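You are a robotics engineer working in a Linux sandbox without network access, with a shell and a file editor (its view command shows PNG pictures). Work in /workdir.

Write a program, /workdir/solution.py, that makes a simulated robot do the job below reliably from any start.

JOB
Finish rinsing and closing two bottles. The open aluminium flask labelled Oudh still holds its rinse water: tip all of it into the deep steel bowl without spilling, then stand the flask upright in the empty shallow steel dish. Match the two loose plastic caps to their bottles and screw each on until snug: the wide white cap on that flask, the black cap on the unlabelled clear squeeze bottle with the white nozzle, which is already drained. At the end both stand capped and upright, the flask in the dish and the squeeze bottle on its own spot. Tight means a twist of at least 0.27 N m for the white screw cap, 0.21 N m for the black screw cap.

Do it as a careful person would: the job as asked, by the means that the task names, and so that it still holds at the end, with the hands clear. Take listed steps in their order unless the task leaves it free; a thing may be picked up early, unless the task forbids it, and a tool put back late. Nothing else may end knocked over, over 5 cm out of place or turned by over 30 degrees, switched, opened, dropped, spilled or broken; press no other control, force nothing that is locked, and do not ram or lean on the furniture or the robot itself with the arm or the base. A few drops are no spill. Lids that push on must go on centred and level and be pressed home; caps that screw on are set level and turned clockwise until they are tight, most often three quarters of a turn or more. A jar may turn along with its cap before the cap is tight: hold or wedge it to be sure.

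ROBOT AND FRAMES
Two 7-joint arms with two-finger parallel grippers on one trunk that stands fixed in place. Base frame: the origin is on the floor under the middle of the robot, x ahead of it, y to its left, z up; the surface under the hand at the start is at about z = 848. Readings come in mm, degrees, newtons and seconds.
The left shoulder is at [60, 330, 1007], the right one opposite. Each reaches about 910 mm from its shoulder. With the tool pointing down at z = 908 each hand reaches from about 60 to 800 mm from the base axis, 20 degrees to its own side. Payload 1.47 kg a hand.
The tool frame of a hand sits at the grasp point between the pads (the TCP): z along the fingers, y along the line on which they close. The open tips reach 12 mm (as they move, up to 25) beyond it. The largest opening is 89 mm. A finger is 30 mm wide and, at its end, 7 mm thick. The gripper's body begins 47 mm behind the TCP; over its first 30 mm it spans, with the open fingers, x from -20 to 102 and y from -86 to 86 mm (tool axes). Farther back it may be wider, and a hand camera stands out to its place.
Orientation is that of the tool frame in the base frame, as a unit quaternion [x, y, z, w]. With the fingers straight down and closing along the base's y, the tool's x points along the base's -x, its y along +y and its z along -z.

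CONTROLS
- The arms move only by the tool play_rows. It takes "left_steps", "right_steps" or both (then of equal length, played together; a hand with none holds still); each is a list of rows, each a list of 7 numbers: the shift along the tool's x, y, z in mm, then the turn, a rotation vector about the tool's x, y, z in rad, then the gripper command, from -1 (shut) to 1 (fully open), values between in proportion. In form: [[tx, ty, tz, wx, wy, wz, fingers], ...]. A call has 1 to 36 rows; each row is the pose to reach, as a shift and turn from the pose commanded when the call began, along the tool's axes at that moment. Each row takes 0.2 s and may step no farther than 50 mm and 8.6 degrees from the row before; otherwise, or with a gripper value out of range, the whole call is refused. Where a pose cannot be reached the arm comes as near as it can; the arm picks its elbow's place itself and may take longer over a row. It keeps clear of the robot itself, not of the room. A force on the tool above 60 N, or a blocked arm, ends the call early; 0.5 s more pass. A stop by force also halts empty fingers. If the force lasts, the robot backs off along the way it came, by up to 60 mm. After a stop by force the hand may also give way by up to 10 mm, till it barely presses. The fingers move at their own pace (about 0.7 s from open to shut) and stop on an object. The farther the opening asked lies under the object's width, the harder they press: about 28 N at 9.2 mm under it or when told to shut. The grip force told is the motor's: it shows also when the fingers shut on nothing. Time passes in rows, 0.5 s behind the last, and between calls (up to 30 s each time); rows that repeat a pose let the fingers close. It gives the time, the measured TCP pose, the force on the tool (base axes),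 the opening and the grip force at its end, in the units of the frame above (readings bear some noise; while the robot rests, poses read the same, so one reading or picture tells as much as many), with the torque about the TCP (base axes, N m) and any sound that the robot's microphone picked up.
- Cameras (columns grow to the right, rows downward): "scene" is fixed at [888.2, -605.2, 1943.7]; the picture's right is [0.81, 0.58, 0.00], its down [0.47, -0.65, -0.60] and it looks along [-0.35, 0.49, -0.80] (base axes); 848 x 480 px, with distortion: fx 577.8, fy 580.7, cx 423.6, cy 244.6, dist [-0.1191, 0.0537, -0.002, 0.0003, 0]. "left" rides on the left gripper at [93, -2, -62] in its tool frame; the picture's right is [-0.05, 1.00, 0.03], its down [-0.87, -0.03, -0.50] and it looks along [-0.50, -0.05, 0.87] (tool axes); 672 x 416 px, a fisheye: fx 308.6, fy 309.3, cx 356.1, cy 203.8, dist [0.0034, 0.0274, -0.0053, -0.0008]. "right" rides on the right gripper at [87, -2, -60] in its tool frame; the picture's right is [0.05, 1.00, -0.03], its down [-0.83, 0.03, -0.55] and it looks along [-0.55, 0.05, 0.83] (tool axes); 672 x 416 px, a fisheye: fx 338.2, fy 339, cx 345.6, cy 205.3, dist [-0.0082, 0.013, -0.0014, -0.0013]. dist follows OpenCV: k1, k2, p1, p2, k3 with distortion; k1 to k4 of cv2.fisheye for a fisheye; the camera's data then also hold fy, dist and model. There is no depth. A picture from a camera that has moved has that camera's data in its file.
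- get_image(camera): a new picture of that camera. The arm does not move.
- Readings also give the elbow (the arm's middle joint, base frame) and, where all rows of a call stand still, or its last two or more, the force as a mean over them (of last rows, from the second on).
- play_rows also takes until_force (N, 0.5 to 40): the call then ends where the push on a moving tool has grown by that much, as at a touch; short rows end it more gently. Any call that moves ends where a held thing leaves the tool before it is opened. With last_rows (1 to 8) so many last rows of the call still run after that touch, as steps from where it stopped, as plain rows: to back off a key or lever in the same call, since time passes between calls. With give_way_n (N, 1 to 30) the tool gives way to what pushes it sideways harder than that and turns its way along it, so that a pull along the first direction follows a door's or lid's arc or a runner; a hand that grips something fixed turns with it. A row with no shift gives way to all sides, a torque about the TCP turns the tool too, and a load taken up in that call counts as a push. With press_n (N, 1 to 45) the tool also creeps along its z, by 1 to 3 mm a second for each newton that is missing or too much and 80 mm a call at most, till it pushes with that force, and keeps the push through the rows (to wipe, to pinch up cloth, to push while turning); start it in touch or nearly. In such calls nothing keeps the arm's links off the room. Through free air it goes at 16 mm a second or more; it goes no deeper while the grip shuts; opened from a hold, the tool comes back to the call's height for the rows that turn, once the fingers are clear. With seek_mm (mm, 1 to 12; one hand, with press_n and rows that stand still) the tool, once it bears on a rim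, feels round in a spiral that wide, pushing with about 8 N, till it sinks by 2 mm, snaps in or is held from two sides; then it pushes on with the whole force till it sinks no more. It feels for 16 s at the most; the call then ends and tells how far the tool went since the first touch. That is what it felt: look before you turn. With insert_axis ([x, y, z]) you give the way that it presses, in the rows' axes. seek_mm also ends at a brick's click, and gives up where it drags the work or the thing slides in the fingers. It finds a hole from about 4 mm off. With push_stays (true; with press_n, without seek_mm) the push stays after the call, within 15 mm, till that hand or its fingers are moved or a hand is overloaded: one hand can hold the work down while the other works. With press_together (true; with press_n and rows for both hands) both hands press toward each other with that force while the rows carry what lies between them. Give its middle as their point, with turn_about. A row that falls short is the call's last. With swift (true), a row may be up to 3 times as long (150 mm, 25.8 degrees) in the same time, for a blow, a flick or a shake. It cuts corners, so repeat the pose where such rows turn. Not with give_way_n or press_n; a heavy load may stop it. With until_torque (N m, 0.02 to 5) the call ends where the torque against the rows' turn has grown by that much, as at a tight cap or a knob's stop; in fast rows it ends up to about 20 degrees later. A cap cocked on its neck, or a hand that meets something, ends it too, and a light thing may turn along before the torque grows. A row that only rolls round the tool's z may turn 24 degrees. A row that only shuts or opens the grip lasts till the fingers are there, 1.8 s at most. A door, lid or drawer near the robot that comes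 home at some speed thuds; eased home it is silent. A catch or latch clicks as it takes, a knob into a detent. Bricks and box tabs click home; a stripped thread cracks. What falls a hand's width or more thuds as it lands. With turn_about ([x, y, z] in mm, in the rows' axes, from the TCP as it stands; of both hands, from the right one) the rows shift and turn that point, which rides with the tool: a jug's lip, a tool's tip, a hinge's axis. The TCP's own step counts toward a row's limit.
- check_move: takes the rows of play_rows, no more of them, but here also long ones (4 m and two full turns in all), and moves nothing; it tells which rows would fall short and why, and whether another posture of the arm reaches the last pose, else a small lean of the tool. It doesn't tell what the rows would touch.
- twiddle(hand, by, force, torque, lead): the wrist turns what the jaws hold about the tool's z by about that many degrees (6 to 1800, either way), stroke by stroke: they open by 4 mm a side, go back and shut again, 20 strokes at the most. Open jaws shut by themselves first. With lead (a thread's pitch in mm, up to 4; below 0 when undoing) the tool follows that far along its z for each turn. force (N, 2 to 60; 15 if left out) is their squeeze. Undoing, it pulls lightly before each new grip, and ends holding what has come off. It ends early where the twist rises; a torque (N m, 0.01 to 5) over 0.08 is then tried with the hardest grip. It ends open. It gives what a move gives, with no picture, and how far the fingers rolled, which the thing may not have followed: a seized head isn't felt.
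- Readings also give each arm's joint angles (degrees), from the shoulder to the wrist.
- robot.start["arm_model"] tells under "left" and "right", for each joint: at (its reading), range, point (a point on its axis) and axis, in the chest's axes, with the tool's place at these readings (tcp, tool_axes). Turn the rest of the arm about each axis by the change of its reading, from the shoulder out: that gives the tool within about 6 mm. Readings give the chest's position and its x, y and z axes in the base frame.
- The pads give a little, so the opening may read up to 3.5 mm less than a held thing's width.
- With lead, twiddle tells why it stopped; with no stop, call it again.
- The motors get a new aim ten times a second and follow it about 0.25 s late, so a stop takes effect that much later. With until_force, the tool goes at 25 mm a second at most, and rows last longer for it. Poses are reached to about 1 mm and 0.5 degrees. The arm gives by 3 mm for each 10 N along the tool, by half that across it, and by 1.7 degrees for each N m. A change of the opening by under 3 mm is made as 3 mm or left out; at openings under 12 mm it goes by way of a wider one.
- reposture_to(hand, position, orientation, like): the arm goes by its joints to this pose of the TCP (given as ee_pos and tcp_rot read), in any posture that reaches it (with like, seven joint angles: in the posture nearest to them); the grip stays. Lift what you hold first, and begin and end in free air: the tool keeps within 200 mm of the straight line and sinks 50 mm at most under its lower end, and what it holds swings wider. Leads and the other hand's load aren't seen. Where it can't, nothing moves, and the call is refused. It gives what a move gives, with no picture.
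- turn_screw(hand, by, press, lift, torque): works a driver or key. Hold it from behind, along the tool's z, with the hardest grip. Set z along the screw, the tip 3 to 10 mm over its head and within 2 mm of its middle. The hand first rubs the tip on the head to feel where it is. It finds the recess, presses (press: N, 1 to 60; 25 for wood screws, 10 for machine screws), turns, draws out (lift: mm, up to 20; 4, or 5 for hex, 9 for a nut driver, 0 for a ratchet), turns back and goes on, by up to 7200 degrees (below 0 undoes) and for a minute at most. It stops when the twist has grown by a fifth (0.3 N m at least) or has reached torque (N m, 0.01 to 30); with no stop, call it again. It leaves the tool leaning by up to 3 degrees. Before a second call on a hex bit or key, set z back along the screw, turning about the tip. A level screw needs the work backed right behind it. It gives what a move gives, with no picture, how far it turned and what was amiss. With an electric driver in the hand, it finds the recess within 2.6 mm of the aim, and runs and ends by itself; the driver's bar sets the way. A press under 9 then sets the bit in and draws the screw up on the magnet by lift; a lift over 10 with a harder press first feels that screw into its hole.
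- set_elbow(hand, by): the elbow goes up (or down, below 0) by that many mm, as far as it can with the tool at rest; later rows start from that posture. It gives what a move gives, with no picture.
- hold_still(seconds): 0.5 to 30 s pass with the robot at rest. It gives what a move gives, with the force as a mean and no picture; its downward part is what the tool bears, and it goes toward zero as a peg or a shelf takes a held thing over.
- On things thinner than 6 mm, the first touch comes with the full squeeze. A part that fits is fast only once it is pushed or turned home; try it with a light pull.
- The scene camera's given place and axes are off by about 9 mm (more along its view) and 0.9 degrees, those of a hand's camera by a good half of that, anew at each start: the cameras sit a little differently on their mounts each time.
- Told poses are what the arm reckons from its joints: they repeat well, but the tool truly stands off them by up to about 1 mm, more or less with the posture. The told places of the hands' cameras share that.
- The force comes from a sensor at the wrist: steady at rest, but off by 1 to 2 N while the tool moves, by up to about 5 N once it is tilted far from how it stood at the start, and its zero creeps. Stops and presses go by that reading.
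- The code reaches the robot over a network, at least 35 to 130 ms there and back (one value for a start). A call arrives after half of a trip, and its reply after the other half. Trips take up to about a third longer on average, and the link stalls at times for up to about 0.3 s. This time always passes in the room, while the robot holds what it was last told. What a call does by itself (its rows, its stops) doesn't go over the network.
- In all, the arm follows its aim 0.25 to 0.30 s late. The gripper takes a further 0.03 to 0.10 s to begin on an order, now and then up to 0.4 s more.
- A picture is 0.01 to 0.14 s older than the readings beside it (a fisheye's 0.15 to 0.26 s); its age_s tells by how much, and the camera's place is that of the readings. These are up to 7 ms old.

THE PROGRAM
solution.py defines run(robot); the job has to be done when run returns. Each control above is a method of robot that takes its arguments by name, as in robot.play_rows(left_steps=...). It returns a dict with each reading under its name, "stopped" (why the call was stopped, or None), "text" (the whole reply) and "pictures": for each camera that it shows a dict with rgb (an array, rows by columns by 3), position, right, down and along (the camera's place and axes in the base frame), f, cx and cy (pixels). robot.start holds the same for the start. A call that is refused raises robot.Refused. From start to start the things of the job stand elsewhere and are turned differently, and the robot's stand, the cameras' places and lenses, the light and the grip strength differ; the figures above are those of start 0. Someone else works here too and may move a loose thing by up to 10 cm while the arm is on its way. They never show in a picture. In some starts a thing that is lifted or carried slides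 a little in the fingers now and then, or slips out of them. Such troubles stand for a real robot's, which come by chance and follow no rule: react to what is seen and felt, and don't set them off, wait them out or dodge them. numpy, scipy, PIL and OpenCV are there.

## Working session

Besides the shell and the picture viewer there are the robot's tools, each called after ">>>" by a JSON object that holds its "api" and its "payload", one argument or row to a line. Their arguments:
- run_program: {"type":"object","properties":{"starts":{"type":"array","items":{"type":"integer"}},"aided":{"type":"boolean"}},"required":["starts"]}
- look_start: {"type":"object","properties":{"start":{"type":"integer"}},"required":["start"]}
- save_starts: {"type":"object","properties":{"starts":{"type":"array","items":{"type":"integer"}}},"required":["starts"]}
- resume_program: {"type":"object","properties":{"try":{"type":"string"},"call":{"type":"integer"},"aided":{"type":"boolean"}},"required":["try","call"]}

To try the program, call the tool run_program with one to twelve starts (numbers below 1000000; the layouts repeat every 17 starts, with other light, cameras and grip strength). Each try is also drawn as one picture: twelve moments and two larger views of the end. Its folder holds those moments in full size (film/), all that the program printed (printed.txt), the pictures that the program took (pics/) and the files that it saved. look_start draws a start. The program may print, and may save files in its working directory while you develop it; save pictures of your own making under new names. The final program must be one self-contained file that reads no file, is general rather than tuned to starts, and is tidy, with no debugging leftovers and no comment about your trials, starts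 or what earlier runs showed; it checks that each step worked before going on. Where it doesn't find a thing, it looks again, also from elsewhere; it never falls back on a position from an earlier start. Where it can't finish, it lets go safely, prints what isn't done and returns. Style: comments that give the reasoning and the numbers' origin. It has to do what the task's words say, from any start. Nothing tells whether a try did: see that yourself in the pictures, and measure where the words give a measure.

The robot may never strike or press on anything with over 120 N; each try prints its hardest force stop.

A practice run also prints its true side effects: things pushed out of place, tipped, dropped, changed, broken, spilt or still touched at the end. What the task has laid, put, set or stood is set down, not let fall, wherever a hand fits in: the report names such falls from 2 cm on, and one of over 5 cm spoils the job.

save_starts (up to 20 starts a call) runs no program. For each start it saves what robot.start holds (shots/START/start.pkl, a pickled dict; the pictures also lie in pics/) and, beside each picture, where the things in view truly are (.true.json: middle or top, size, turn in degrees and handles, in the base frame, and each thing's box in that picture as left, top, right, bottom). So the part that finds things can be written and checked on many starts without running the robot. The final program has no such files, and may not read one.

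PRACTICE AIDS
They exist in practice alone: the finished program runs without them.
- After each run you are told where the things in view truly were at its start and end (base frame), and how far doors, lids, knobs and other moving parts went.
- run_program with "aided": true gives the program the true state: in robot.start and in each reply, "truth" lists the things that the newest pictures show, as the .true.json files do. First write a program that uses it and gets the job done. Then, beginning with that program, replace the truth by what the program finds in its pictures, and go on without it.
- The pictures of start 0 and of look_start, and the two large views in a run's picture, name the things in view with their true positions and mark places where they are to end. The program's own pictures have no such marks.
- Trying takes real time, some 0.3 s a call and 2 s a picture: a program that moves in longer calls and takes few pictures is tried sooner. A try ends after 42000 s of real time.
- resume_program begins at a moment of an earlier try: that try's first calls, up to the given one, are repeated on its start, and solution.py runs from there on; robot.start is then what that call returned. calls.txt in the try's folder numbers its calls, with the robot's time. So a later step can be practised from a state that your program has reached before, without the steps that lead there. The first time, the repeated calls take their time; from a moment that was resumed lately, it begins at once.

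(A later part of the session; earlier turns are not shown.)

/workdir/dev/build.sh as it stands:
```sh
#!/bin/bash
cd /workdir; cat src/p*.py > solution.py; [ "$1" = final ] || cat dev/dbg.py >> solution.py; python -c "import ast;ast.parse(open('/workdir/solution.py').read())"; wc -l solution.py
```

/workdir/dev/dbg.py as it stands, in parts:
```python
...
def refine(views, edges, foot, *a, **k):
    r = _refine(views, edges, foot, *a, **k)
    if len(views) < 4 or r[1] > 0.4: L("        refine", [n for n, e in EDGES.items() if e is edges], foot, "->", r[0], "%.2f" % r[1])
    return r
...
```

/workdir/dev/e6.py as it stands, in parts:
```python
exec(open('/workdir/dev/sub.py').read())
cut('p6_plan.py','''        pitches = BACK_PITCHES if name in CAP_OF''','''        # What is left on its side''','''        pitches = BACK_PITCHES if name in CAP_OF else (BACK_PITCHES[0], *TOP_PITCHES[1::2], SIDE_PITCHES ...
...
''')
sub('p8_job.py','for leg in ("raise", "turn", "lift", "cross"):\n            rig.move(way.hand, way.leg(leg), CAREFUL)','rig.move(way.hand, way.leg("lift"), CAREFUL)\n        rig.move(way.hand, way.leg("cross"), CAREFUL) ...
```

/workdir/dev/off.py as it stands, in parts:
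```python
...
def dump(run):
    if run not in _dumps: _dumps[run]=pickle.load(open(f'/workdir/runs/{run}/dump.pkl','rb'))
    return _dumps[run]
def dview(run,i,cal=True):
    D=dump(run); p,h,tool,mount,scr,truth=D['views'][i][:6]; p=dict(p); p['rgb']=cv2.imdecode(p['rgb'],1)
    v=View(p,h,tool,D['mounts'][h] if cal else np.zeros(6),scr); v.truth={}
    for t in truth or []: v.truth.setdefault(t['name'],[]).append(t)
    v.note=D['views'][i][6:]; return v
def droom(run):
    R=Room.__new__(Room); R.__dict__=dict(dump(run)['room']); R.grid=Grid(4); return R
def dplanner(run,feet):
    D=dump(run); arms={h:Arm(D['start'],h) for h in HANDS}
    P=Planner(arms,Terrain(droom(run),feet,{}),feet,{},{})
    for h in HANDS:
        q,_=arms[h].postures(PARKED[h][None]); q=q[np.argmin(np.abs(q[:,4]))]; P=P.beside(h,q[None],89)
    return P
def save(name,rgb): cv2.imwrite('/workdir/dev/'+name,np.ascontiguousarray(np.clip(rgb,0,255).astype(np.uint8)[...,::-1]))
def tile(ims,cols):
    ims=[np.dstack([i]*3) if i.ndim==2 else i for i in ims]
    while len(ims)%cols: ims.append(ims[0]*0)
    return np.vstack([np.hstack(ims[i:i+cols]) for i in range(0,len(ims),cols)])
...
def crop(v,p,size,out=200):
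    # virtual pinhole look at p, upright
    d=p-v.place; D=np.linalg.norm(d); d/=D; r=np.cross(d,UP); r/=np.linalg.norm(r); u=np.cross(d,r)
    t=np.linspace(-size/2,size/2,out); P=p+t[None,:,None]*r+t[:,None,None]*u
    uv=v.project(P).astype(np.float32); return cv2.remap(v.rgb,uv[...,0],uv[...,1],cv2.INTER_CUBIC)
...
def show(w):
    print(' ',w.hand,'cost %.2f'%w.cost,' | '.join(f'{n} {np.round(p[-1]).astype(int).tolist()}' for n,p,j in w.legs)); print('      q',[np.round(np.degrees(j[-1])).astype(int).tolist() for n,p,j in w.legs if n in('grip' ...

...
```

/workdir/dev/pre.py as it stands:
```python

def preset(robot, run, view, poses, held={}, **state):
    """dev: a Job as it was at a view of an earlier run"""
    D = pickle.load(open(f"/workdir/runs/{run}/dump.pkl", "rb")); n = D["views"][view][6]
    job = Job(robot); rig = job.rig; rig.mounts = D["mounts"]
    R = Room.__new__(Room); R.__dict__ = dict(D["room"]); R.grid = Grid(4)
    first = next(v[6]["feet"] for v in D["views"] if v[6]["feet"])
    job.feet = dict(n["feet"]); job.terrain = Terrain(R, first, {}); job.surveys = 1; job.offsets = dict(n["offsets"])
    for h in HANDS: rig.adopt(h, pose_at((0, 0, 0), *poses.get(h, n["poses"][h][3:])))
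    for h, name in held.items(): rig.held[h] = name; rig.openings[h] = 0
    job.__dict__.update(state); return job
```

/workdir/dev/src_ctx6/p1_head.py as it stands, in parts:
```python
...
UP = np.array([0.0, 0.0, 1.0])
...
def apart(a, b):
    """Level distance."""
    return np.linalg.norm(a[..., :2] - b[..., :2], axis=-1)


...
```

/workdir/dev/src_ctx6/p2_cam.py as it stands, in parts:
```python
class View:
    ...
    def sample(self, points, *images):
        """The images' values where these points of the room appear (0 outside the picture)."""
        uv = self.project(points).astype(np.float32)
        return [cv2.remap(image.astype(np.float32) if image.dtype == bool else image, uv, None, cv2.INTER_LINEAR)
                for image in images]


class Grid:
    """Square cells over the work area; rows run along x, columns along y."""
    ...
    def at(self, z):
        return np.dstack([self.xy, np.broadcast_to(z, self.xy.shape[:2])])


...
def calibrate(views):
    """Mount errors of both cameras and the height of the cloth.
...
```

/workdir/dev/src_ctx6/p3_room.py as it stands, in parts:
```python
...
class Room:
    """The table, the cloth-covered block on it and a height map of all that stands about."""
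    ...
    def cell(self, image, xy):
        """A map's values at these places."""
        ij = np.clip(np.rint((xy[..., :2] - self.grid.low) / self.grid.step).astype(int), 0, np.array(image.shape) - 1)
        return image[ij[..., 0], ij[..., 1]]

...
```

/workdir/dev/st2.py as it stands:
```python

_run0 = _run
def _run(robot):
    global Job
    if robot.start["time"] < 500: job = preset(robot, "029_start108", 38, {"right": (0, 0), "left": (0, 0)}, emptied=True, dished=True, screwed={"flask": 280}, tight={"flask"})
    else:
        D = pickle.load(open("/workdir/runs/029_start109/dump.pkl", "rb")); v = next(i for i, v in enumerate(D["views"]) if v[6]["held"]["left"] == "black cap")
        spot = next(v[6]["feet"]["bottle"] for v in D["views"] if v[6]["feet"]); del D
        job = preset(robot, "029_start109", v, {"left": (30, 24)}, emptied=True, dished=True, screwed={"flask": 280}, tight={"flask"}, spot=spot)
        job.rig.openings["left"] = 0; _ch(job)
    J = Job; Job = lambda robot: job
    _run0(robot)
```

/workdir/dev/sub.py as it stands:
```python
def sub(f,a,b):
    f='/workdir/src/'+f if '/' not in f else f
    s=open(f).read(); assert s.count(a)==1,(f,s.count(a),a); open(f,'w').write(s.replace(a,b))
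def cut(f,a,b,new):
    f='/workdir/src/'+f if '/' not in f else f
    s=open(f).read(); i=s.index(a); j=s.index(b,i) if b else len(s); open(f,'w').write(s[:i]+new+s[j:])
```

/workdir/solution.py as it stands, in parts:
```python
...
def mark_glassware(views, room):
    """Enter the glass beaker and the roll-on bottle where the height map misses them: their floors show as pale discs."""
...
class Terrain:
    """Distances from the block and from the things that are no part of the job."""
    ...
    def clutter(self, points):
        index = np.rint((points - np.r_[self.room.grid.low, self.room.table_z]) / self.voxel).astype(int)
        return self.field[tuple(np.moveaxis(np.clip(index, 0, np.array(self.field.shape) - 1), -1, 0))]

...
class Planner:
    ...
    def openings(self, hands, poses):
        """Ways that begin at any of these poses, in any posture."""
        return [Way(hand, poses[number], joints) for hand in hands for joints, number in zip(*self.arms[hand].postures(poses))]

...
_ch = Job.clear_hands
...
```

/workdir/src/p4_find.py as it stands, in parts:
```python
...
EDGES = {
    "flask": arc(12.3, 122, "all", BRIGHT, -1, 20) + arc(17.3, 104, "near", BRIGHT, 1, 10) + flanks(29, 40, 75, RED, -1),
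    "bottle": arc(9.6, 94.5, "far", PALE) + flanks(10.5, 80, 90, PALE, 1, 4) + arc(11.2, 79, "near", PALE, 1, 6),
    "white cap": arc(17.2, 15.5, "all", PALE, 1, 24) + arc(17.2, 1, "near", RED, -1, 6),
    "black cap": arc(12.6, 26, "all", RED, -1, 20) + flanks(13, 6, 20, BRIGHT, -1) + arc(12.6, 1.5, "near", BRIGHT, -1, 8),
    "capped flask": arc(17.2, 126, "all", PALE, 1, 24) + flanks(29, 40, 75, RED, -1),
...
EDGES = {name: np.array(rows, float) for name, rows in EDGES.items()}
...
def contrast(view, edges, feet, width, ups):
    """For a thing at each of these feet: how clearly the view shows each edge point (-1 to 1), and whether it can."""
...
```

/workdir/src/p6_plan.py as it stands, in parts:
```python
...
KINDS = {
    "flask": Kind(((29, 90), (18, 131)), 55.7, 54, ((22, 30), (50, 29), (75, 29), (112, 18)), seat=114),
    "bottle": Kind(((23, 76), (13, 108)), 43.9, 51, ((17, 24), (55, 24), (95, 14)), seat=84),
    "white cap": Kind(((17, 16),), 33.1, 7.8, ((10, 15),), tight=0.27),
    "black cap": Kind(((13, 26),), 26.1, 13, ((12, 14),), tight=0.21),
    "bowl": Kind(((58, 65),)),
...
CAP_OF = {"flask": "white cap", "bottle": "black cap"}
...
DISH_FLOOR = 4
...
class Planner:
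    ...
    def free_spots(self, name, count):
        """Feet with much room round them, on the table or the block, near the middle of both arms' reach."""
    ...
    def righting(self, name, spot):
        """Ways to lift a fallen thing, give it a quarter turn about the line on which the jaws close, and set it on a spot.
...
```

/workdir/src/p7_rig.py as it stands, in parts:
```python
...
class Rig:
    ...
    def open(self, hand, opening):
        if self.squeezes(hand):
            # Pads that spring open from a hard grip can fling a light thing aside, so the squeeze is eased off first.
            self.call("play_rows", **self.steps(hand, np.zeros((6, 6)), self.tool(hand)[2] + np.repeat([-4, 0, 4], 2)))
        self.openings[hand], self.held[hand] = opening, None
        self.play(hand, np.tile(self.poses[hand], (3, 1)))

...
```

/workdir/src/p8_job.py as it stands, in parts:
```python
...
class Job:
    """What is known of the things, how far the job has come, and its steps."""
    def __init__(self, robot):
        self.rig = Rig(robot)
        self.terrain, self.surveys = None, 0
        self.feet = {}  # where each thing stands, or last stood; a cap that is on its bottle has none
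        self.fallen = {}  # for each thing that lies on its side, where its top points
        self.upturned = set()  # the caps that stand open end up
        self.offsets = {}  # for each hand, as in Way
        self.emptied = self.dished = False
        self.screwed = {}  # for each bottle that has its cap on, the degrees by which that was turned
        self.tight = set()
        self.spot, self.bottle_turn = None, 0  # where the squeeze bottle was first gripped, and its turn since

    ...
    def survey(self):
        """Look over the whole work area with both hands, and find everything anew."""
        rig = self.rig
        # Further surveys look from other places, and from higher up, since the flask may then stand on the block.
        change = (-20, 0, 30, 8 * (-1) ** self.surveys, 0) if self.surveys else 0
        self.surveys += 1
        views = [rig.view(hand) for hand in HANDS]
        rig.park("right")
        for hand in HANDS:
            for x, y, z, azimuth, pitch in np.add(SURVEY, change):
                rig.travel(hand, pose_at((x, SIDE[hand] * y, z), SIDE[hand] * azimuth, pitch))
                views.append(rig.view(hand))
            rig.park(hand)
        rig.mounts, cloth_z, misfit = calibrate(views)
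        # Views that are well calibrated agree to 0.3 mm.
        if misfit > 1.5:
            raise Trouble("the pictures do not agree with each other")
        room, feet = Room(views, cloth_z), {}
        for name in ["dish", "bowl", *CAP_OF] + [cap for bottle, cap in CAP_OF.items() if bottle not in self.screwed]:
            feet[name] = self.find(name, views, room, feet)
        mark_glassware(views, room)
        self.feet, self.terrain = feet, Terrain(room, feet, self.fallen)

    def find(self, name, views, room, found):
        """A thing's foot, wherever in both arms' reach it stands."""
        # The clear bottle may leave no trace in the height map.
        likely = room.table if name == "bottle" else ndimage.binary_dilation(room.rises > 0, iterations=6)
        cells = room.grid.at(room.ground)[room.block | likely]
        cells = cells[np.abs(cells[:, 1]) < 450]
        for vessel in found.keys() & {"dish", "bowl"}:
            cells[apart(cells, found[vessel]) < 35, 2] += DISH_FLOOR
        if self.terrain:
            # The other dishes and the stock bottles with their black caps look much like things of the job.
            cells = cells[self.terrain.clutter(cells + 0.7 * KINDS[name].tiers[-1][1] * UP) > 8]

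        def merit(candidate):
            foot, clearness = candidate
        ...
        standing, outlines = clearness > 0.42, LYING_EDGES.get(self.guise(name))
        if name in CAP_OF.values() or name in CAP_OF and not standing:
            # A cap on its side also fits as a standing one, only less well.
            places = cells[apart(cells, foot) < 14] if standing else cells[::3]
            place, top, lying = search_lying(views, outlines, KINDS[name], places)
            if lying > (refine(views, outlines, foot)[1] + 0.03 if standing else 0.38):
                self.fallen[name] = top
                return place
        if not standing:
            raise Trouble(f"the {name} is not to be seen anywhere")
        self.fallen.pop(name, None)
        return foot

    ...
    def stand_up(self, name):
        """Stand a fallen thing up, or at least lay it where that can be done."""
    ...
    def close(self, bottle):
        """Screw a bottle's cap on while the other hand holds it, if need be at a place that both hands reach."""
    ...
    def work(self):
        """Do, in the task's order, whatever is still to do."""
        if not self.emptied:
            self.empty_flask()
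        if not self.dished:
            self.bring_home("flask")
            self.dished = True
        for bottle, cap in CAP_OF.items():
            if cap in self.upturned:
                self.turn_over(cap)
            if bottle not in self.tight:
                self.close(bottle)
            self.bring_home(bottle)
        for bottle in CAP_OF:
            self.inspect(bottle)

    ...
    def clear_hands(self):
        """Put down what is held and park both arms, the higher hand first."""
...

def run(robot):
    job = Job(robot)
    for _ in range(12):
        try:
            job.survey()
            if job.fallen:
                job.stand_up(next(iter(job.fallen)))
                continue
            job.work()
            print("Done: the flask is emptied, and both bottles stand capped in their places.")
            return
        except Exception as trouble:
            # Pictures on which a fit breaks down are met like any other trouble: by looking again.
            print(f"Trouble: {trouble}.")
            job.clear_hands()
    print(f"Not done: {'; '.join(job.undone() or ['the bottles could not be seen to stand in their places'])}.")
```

```bash
cd /workdir; head -12 runs/044_start109/log.txt | cut -c1-140; cat > dev/c2.py <<'E'
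exec(open('/workdir/dev/off.py').read())
r='044_start109'
V=[dview(r,i) for i in range(18)]; mounts,z,mis=calibrate(V); R=Room(V,z); f=np.array([315,12,R.table_z])
print(R.cell(R.table,f),R.cell(R.rises,f),refine(V,EDGES['black cap'],f))
for i,v in enumerate(V):
    c,s=contrast(v,EDGES['black cap'],f[None],2,UP); print(i,'%.2f %.2f'%(c.mean(),s.mean()),end=' | ')
cnt=sum(v.sample(R.grid.at(R.ground+10),v.valid)[0] for v in V)
im=np.zeros(R.block.shape+(3,),np.float32); im[R.table]=(90,70,50); im[R.block]=(170,80,60); im[R.rises>0]=(255,255,255)
c=cv2.applyColorMap((cnt*20).clip(0,255).astype(np.uint8),cv2.COLORMAP_JET)[...,::-1].astype(np.float32); c[cnt<2.5]=0
a=tile([cv2.resize(x[::-1,::-1],(672,476)) for x in (im,c)],2)
b=tile([cv2.resize(v.rgb,(224,139)) for v in V],6)
save('m.png',np.vstack([a,b]))
E
python dev/c2.py
```

```text
clear_hands
put_aside right
unload right
rise right
put_aside left
unload left
    1 t621 play_r l [313.    6.2 865.8] yaw 69.0 F [-0.4, -0.4, -0.1] T [0.06, -0.05, -0.02] g 25.3 28N q [54, 8, 7, 124, -21, 65, 142] {'un
    2 t629 play_r l [313.3   6.3 816. ] yaw 69.0 F [-0.6, -0.4, 0.1] T [0.05, -0.07, -0.04] g 25.3 28N q [54, 14, 7, 126, -23, 58, 145] {'un
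    3 t636 play_r l [313.    5.8 766.9] yaw 69.0 F [-0.5, -0.4, 0.0] T [0.06, -0.05, -0.02] g 25.3 28N q [54, 20, 6, 127, -26, 52, 149] {'un
    4 t640 play_r l [312.7   5.7 747.2] yaw 69.0 F [-0.5, -0.2, 0.3] T [0.04, -0.05, -0.02] g 25.3 28N q [55, 23, 5, 126, -27, 50, 150] {'un
    5 t643 play_r l [312.6   5.7 747.2] yaw 69.0 F [-0.4, -0.3, -0.1] T [0.04, -0.05, -0.03] g 29.4 0N q [55, 23, 5, 126, -27, 50, 150]   
    6 t644 play_r l [312.6   5.8 747.2] yaw 69.0 F [-0.3, -0.4, -0.2] T [0.06, -0.03, -0.01] g 49.6 0N q [55, 23, 5, 127, -28, 50, 151]   
True 37.0 (array([315.29,  12.45, 718.89]), np.float64(0.7278612149913728))
0 0.72 1.00 | 1 0.77 1.00 | 2 0.65 1.00 | 3 0.76 1.00 | 4 0.00 0.00 | 5 0.00 0.00 | 6 0.66 0.94 | 7 0.68 1.00 | 8 0.71 1.00 | 9 0.72 1.00 | 10 0.72 1.00 | 11 0.65 1.00 | 12 0.00 0.00 | 13 0.00 0.00 | 14 0.38 0.50 | 15 0.78 1.00 | 16 0.78 1.00 | 17 0.78 1.00 | 
```

View /workdir/dev/m.png

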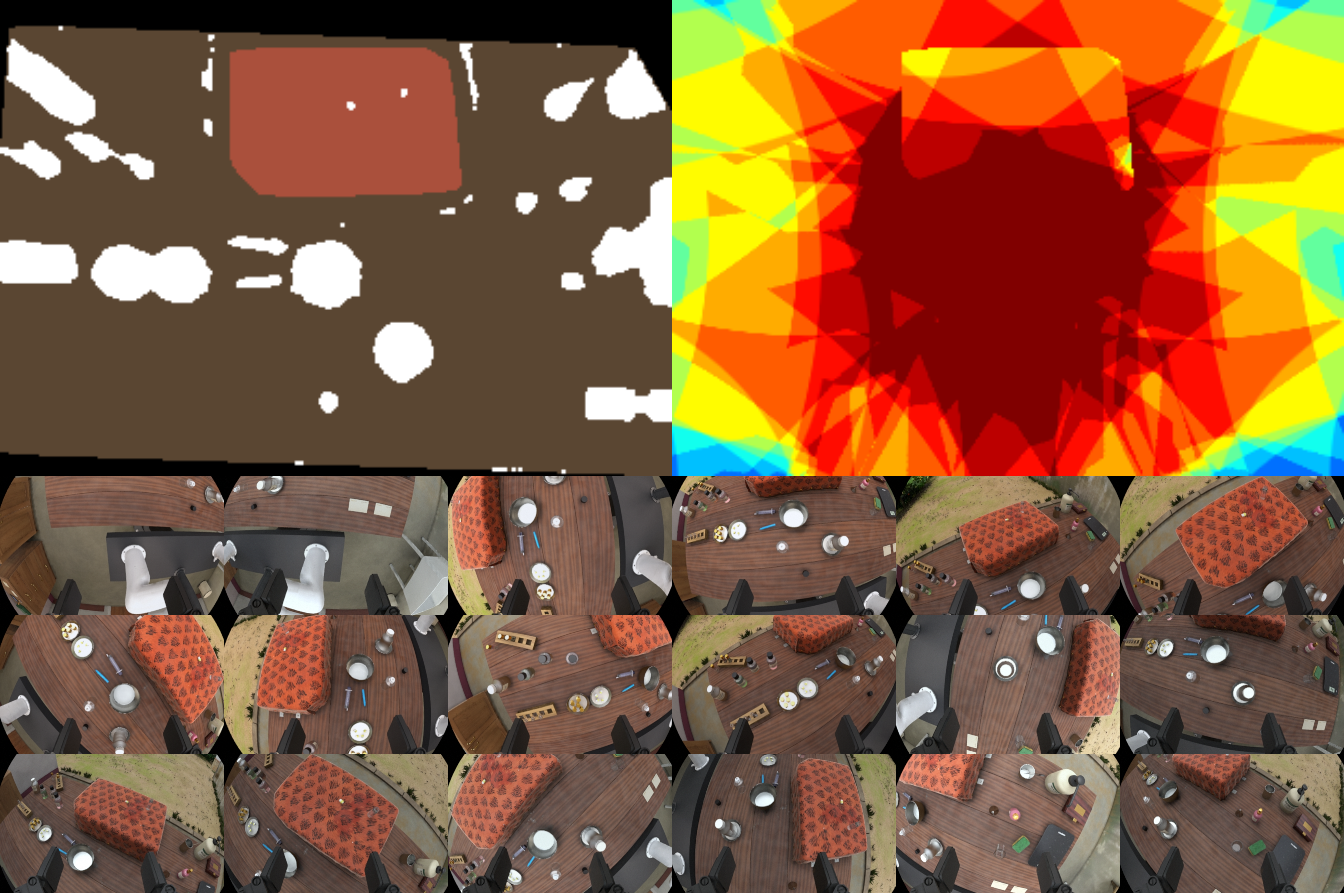

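```bash
cd /workdir; cat > dev/c2.py <<'E'
exec(open('/workdir/dev/off.py').read())
D=dump('029_start109'); first=next(v[6]["feet"] for v in D["views"] if v[6]["feet"])
f=np.array([315,12,719+18.])
print('preset terrain',Terrain(droom('029_start109'),first,{}).clutter(f), D['feet'])
V=[dview('029_start109',i) for i in range(18)]; m,z,_=calibrate(V); R=Room(V,z); mark_glassware(V,R)
print('true first terrain',Terrain(R,first,{}).clutter(f))
pickle.dump({k:v for k,v in R.__dict__.items() if k!='grid'},open('/workdir/runs/029_start109/room.pkl','wb'))
E
python dev/c2.py; sed -n '279,286p' runs/043_start109/calls.txt
python - <<'E'
exec(open('dev/sub.py').read())
sub('/workdir/dev/pre.py','dict(D["room"])','pickle.load(open(f"/workdir/runs/{run}/room.pkl", "rb")) if __import__("os").path.exists(f"/workdir/runs/{run}/room.pkl") else dict(D["room"])')
sub('p8_job.py','cells = cells[np.abs(cells[:, 1]) < 450]','cells = cells[(cells[:, 0] > 230) & (np.abs(cells[:, 1]) < 450)]')
sub('/workdir/dev/st2.py','{"left": (30, 24)}','{"left": (0, 0)}')
sub('/workdir/dev/st2.py','job.rig.openings["left"] = 0; _ch(job)','pass')
E
dev/build.sh; cat dev/pre.py dev/st2.py >> solution.py; head -12 runs/043_start109/log.txt | cut -c1-80
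```

```text
preset terrain -4.0 {'dish': array([ 413.46, -123.23,  718.28]), 'bowl': array([556.26,  22.06, 718.28]), 'flask': array([ 412.61, -124.27,  722.28]), 'bottle': array([430.55,  84.58, 718.59])}
true first terrain 232.37258724310652
279 607.5 s play_rows
280 609.0 s play_rows
281 613.5 s play_rows
282 615.9 s reposture_to
283 617.5 s play_rows
284 618.6 s hold_still
285 618.8 s get_image
286 619.9 s hold_still
1827 solution.py
clear_hands
put_aside right
unload right
rise right
put_aside left
unload left
    1 t609 play_r l [701.3  95.3 914.1] yaw 30.3 F [-0.2, -0.3, 0.0] T [0.05, -0
rise left
    2 t614 play_r l [ 623.4  124.3 1095.8] yaw 30.3 F [-0.2, -0.5, 0.3] T [0.06,
    3 t616 repost l [ 299.1  399.7 1149.8] yaw 0.1 F [-0.2, -0.1, 0.3] T [0.02, 
    4 t618 play_r l [ 299.9  399.6 1150.1] yaw 0.1 F [-0.1, -0.1, 0.4] T [0.02, 
survey
```

>>> {"api": "resume_program", "payload": {
  "try": "043_start109",
  "call": 283,
  "aided": true
}}

```text
start 109: the program ran to its end; ended at 1849 s after 648 calls; force stops 0; side effects: musk bottle was pushed out of place; picture: runs/045_start109/film.png
truly, at the start (base frame, mm): aluminium flask middle [523.0, -148.0, 780.0], turned -92.0 degrees; steel wash bowl middle [557.0, 22.0, 751.0], turned -60.0 degrees; steel drip dish middle [414.0, -124.0, 727.0], turned -92.0 degrees; plain plastic bottle middle [840.0, 61.0, 894.0], turned -92.0 degrees
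truly, at the end (base frame, mm): aluminium flask middle [413.0, -125.0, 784.0], turned -80.0 degrees; steel wash bowl middle [557.0, 22.0, 751.0], turned -60.0 degrees; steel drip dish middle [414.0, -124.0, 727.0], turned -92.0 degrees; plain plastic bottle middle [435.0, 86.0, 764.0], turned -92.0 degrees; white screw cap middle [413.0, -125.0, 841.0], turned 42.0 degrees; tester card middle [310.0, -511.0, 718.0], turned -92.0 degrees
truly, parts that move: syringe plunger slides from 0 (shut) to 58 (open) mm: -0 at the start, -0 to -0 on the way, -0 at the end; atomiser button slides from 0 (shut) to 6 (open) mm: -0 at the start, -0 to -0 on the way, -0 at the end; oil pump slides from 0 (shut) to 13 (open) mm: -0 at the start, -0 to -0 on the way, -0 at the end
Trouble: the black cap is not to be seen anywhere.
Trouble: the black cap is not to be seen anywhere.
Trouble: the black cap is not to be seen anywhere.
Trouble: the black cap is not to be seen anywhere.
Trouble: the black cap is not to be seen anywhere.
Trouble: the black cap is not to be seen anywhere.
Trouble: the black cap is not to be seen anywhere.
Trouble: the black cap is not to be seen anywhere.
Trouble: the black cap is not to be seen anywhere.
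Trouble: the black cap is not to be seen anywhere.
Trouble: the black cap is not to be seen anywhere.
Trouble: the black cap is not to be seen anywhere.
Not done: the black cap is not tight on the bottle; the bottle is not in its place.
robot 1849 s, cpu 483 s, 355 MB
```

```bash
cd /workdir; r=$(ls -d runs/*_start109 | tail -1); grep "TRUE black\|TRUE plain\|^stand_up\|TROUBLE\|^take\|^turn_over\|lying\|hollow\|heard" $r/log.txt | sed -E 's/  +/ /g; s/, /,/g; s/ q ?\[[^]]*\]//g' | cut -c1-200 | head -40
```

```text
 TRUE plain plastic bottle [435.0,86.0,764.0] foot [718.0,810.0] yaw -92.0 tilt 0
 TRUE black screw cap [750.0,355.0,812.0] foot [799.0,825.0] yaw -89.0 tilt 0
 TRUE black screw cap [783.0,444.0,812.0] foot [799.0,825.0] yaw -90.0 tilt 0
 TRUE black screw cap [756.0,535.0,812.0] foot [799.0,825.0] yaw -92.0 tilt 0
 TRUE black screw cap [456.0,483.0,731.0] foot [714.0,747.0] yaw 148.0 tilt 89
 lying [573. -33. 718.6] -74 0.25
TROUBLE the black cap is not to be seen anywhere
 lying [ 677. -426. 718.8] 79 0.24
TROUBLE the black cap is not to be seen anywhere
 lying [573. -33. 718.9] 108 0.25
TROUBLE the black cap is not to be seen anywhere
 lying [511. 239. 718.6] 128 0.26
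TROUBLE the black cap is not to be seen anywhere
 lying [573. -33. 718.8] 109 0.26
TROUBLE the black cap is not to be seen anywhere
 lying [506. 352. 718.7] 120 0.25
TROUBLE the black cap is not to be seen anywhere
 lying [575. -32. 718.6] 110 0.24
TROUBLE the black cap is not to be seen anywhere
 lying [574. -32. 718.7] -71 0.25
TROUBLE the black cap is not to be seen anywhere
 lying [574. -33. 719.] 110 0.25
TROUBLE the black cap is not to be seen anywhere
 lying [510. 240. 718.6] 127 0.26
TROUBLE the black cap is not to be seen anywhere
 lying [932. 54. 846.7] 128 0.23
TROUBLE the black cap is not to be seen anywhere
 lying [ 677. -428. 718.6] -99 0.23
TROUBLE the black cap is not to be seen anywhere
```

```bash
cd /workdir; python - <<'E'
exec(open('dev/sub.py').read())
J='p8_job.py'
sub(J,'''        cells = cells[(cells[:, 0] > 230) & (np.abs(cells[:, 1]) < 450)]
        for vessel in found.keys() & {"dish", "bowl"}:
            cells[apart(cells, found[vessel]) < 35, 2] += DISH_FLOOR
        if self.terrain:
            # The other dishes and the stock bottles with their black caps look much like things of the job.
            cells = cells[self.terrain.clutter(cells + 0.7 * KINDS[name].tiers[-1][1] * UP) > 8]
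''','''        cells = cells[cells[:, 0] > 230]
        for vessel in found.keys() & {"dish", "bowl"}:
            cells[apart(cells, found[vessel]) < 35, 2] += DISH_FLOOR
        # The other dishes and the stock bottles to the sides look much like things of the job. Once they are on the
        # map, the search can go on between them, where a dropped thing may have rolled.
        cells = cells[self.terrain.clutter(cells + 0.7 * KINDS[name].tiers[-1][1] * UP) > 3 if self.terrain
                      else np.abs(cells[:, 1]) < 450]
''')
sub(J,'''        if not standing:
            raise''','''        if not standing:
            self.misses[name] += 1
            raise''')
sub(J,'''        for name in ["dish", "bowl", *CAP_OF] + [cap for bottle, cap in CAP_OF.items() if bottle not in self.screwed]:
''','''        # A cap that four surveys have missed is given up, so that the rest can still be done.
        loose = [cap for bottle, cap in CAP_OF.items() if bottle not in self.screwed and self.misses[cap] < 4]
        for name in ["dish", "bowl", *CAP_OF, *loose]:
''')
sub(J,'''        self.terrain, self.surveys = None, 0
''','''        self.terrain, self.surveys, self.misses = None, 0, dict.fromkeys(KINDS, 0)
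''')
sub(J,'''            if bottle not in self.tight:
                self.close(bottle)
''','''            if bottle not in self.tight and (cap in self.feet or bottle in self.screwed):
                self.close(bottle)
''')
sub(J,"            if cap in self.upturned:\n","            if cap in self.upturned & self.feet.keys():\n")
cut(J,'def run(robot):',None,'''def run(robot):
    job, unchecked = Job(robot), ["the bottles were not seen to stand in their places at the end"]
    for _ in range(12):
        try:
            job.survey()
            if job.fallen:
                job.stand_up(next(iter(job.fallen)))
                continue
            job.work()
            unchecked = []
            break
        except Exception as trouble:
            # Pictures on which a fit breaks down are met like any other trouble: by looking again.
            print(f"Trouble: {trouble}.")
            job.clear_hands()
    undone = job.undone() or unchecked
    print(f"Not done: {'; '.join(undone)}." if undone else "Done: the flask is emptied, and both bottles stand capped in their places.")
''')
E
cat > dev/c2.py <<'E'
exec(open('/workdir/dev/off.py').read())
D=dump('029_start109'); first=next(v[6]["feet"] for v in D["views"] if v[6]["feet"])
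R0=Room.__new__(Room); R0.__dict__=pickle.load(open('/workdir/runs/029_start109/room.pkl','rb')); R0.grid=Grid(4)
r='045_start109'
_s=search_lying
def search_lying(*a):
    x=_s(*a); print('  lying',x); return x
for k in (0,18):
    V=[dview(r,i) for i in range(k,k+18)]; m,z,_=calibrate(V); R=Room(V,z)
    J=Job.__new__(Job); J.terrain=Terrain(R0,first,{}); J.feet=V[0].note[0]['feet']; J.screwed={'flask':1}; J.fallen={}; J.misses=dict.fromkeys(KINDS,0); feet={}
    for n in ['dish','bowl','flask','bottle','black cap']:
        t=time.time()
        try: feet[n]=J.find(n,V,R,feet); print(n,feet[n],'%.1f'%(time.time()-t))
        except Trouble as e: print(e)
P=dplanner(r,feet); P.terrain=Terrain(R,feet,J.fallen); P.fallen=J.fallen
for s in P.free_spots('black cap',3):
    for w in P.righting('black cap',s): show(w)
save('m.png',tile([crop(v,np.array([456,483,731.]),200,220) for v in V[2:10]],4))
E
python dev/c2.py
```

```text
dish [ 413.46 -123.25  718.58] 4.4
bowl [556.18  21.95 718.58] 4.4
flask [ 412.68 -124.39  722.58] 3.0
bottle [433.87  86.06 718.58] 7.0
  lying (array([455.  , 482.  , 718.58]), array([0.57, 0.82, 0.  ]), np.float64(0.7319644686344634))
black cap [455.   482.   718.58] 3.7
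dish [ 413.27 -123.01  718.77] 4.3
bowl [555.95  21.8  718.77] 4.2
flask [ 412.38 -124.31  722.77] 3.4
bottle [433.88  86.06 718.77] 6.9
  lying (array([455.  , 482.  , 718.77]), array([0.59, 0.81, 0.  ]), np.float64(0.7283779410588136))
black cap [455.   482.   718.77] 4.1
  left cost 4.21 grip [446, 469, 748, 54, 58, 0, 0] | approach [404, 412, 1097, 54, 58, 0, 0] | lift [446, 469, 978, 54, 58, 0, 0] | cross [316, 12, 978, -18, -32, 0, 0] | lower [326, 9, 751, -18, -32, 0, 0] | leave [326, 9, 1097, -18, -32, 0, 0]
      q [[-2, 19, 0, 152, -123, 53, 171], [55, 33, -13, 111, 21, 69, 11]]
  left cost 23.71 grip [448, 473, 751, 54, 36, 0, 0] | approach [373, 445, 1097, 54, 36, 0, 0] | lift [448, 473, 981, 54, 36, 0, 0] | cross [432, -4, 981, 18, 36, 0, 0] | lower [421, -7, 751, 18, 36, 0, 0] | leave [421, -7, 1097, 18, 36, 0, 0]
      q [[6, 27, 0, 150, 63, -35, -4], [52, 47, 17, 104, 110, -52, -41]]
  left cost 16.77 grip [446, 469, 748, 54, 58, 0, 0] | approach [404, 412, 1097, 54, 58, 0, 0] | lift [446, 469, 978, 54, 58, 0, 0] | cross [556, -128, 978, 54, -32, 0, 0] | lower [562, -120, 751, 54, -32, 0, 0] | leave [502, -66, 1097, 54, -32, 0, 0]
      q [[-2, 19, 0, 152, -123, 53, 171], [23, 60, 16, 68, 22, 58, 73]]
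```

View /workdir/dev/m.png

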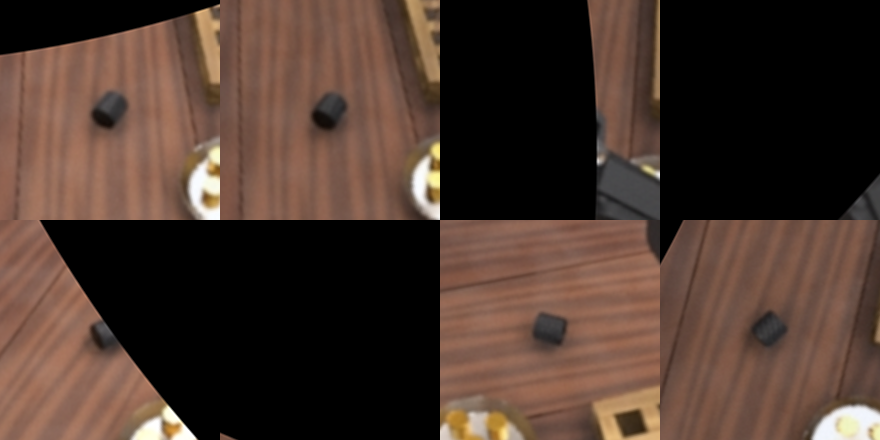

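```bash
cd /workdir; dev/build.sh; cat dev/pre.py dev/st2.py >> solution.py
```

```text
1832 solution.py
```

>>> {"api": "resume_program", "payload": {
  "try": "043_start109",
  "call": 283,
  "aided": true
}}

```text
start 109: the program ran to its end; ended at 2882 s after 932 calls; force stops 0; side effects: musk bottle was pushed out of place; picture: runs/046_start109/film.png
truly, at the start (base frame, mm): aluminium flask middle [523.0, -148.0, 780.0], turned -92.0 degrees; steel wash bowl middle [557.0, 22.0, 751.0], turned -60.0 degrees; steel drip dish middle [414.0, -124.0, 727.0], turned -92.0 degrees; plain plastic bottle middle [840.0, 61.0, 894.0], turned -92.0 degrees
truly, at the end (base frame, mm): aluminium flask middle [413.0, -125.0, 784.0], turned -80.0 degrees; steel wash bowl middle [557.0, 22.0, 751.0], turned -60.0 degrees; steel drip dish middle [414.0, -124.0, 727.0], turned -92.0 degrees; plain plastic bottle middle [434.0, 86.0, 764.0], turned -93.0 degrees; white screw cap middle [413.0, -125.0, 841.0], turned 42.0 degrees; tester card middle [310.0, -511.0, 718.0], turned -92.0 degrees
truly, parts that move: syringe plunger slides from 0 (shut) to 58 (open) mm: -0 at the start, -0 to -0 on the way, -0 at the end; atomiser button slides from 0 (shut) to 6 (open) mm: -0 at the start, -0 to -0 on the way, -0 at the end; oil pump slides from 0 (shut) to 13 (open) mm: -0 at the start, -0 to -0 on the way, -0 at the end
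Trouble: the black cap is the other way up.
Trouble: reposture_to was refused: it found no way there; nothing moved.
Trouble: reposture_to was refused: it found no way there; nothing moved.
Trouble: reposture_to was refused: it found no way there; nothing moved.
Trouble: reposture_to was refused: it found no way there; nothing moved.
Trouble: reposture_to was refused: it found no way there; nothing moved.
Trouble: reposture_to was refused: it found no way there; nothing moved.
Trouble: reposture_to was refused: it found no way there; nothing moved.
Trouble: reposture_to was refused: it found no way there; nothing moved.
Trouble: reposture_to was refused: it found no way there; nothing moved.
Not done: the black cap is not tight on the bottle; the bottle is not in its place.
robot 2882 s, cpu 575 s, 395 MB
```

```bash
cd /workdir; r=$(ls -d runs/*_start109 | tail -1); grep "TRUE black\|TRUE plain\|^stand_up\|TROUBLE\|^take\|^turn_over\|lying\|hollow\|heard" $r/log.txt | grep -v "812.0" | sed -E 's/  +/ /g; s/, /,/g; s/ q ?\[[^]]*\]//g' | cut -c1-200 | head -40
```

```text
 TRUE plain plastic bottle [435.0,86.0,764.0] foot [718.0,810.0] yaw -92.0 tilt 0
 TRUE black screw cap [659.0,314.0,731.0] foot [713.0,749.0] yaw -162.0 tilt 89
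 lying [658. 314. 718.7] 108 0.66
stand_up black cap
take Way(left 11.8 grip [661,303,751,108,36,0,0] | approach [582,307,1097,108,36,0,0] | lift [661,303,981,108,36,0,0] | cross [316,12,981,72,36,0,0] | lower [313,1,751,72,36,0,0] | leave [313,1,1097,7
 lying [658. 315. 718.7] 108 0.63
 TRUE black screw cap [316.0,12.0,731.0] foot [713.0,749.0] yaw 163.0 tilt 89
 lying [315. 13. 718.6] -105 0.64
stand_up black cap
take Way(left 2.1 grip [311,-3,748,75,58,0,0] | approach [293,-70,1097,75,58,0,0] | lift [311,-3,828,75,58,0,0] | cross [316,12,828,75,-32,0,0] | lower [319,22,751,75,-32,0,0] | leave [319,22,1097,75,
 lying [315. 12. 718.6] -108 0.76
 TRUE black screw cap [314.0,7.0,731.0] foot [718.0,744.0] yaw 127.0 tilt 180
 lying [314. 7. 718.5] 32 0.74
take Way(left 3.6 grip [433,93,770,-84,84,0,0] | approach [426,163,1097,-84,84,0,0]) bottle
take Way(right 2.3 grip [315,7,746,-24,0,0,0] | approach [315,7,1097,-24,0,0,0] | lift [315,7,916,-24,0,0,0] | cross [434,86,916,-39,0,0,0] | lower [434,86,830,-39,0,0,0] | stroke [434,86,830,-119,0,0
 hollow 0.97
TROUBLE the black cap is the other way up
 lying [315. 7. 718.9] 38 0.70
turn_over black cap
take Way(right 0.5 grip [315,7,747,-12,0,0,0] | approach [315,7,1097,-12,0,0,0]) black cap 14.5
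 hollow 0.98
TROUBLE reposture_to was refused: it found no way there; nothing moved
 lying [315. 7. 718.9] -147 0.73
turn_over black cap
take Way(right 0.5 grip [315,7,747,-12,0,0,0] | approach [315,7,1097,-12,0,0,0]) black cap 14.5
 hollow 0.96
TROUBLE reposture_to was refused: it found no way there; nothing moved
 lying [315. 8. 718.8] 118 0.72
turn_over black cap
take Way(right 0.5 grip [315,7,747,-12,0,0,0] | approach [315,7,1097,-12,0,0,0]) black cap 14.5
 hollow 0.96
TROUBLE reposture_to was refused: it found no way there; nothing moved
 lying [315. 7. 718.9] -122 0.73
turn_over black cap
take Way(right 0.5 grip [315,7,747,120,0,0,0] | approach [315,7,1097,120,0,0,0]) black cap 14.5
 hollow 0.98
TROUBLE reposture_to was refused: it found no way there; nothing moved
 lying [315. 7. 718.5] -123 0.71
turn_over black cap
take Way(right 0.5 grip [315,8,746,0,0,0,0] | approach [315,8,1097,0,0,0,0]) black cap 14.5
```

```bash
cd /workdir; grep -B3 "REFUSED" runs/046_start109/log.txt | grep -v TROUBLE | sed -E 's/  +/ /g; s/, /,/g; s/F \[.*T \[[^]]*\]//' | cut -c1-150 | head -24; grep -l REFUSED runs/*/log.txt | tr '\n' ' '; grep -n "^turn_over" runs/046_start109/log.txt | head -1;  grep -B6 "^turn_over" runs/046_start109/log.txt | head -3; grep -A3 "^turn_over" runs/046_start109/log.txt | sed -n 4p | cut -c1-50
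```

```text
rise right
 286 t1227 play_r r [ 315.5 5.6 1097.2] yaw -12.0  g 25.6 28N q [48,-11,4,107,1,84,64] 
 REFUSED reposture_to reposture_to was refused: it found no way there; nothing moved
--
rise right
 364 t1425 play_r r [ 314.4 5.1 1096.4] yaw -12.1  g 25.3 28N q [48,-11,4,108,1,83,64] 
 REFUSED reposture_to reposture_to was refused: it found no way there; nothing moved
--
rise right
 442 t1625 play_r r [ 317.2 5.2 1096.9] yaw -11.9  g 25.0 28N q [48,-10,4,107,1,84,64] 
 REFUSED reposture_to reposture_to was refused: it found no way there; nothing moved
--
rise right
 520 t1822 play_r r [ 312.7 7.3 1096.2] yaw 120.1  g 25.3 25N q [49,-11,4,108,1,83,-68] 
 REFUSED reposture_to reposture_to was refused: it found no way there; nothing moved
--
rise right
 598 t2020 play_r r [ 316.3 6.6 1097.4] yaw 0.0  g 25.9 28N q [48,-10,4,106,1,84,52] 
 REFUSED reposture_to reposture_to was refused: it found no way there; nothing moved
--
rise right
 676 t2216 play_r r [ 314.3 6.1 1096. ] yaw -12.2  g 25.6 28N q [48,-11,4,108,1,83,64] 
 REFUSED reposture_to reposture_to was refused: it found no way there; nothing moved
--
runs/016_start5/log.txt runs/016_start9/log.txt runs/031_start1/log.txt runs/031_start2/log.txt runs/046_start109/log.txt 406:turn_over black cap
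        refine ['black cap'] [316.    8.  718.9] -> [314.5   7.5 718.9] 0.64
        lying [315.    7.  718.9] 38 0.70
        refine [] [314.5   7.5 718.9] -> [313.8   7.4 718.9] 0.83
    276 t1205 repost r [ 314.3    8.1 1097.1] yaw 
```

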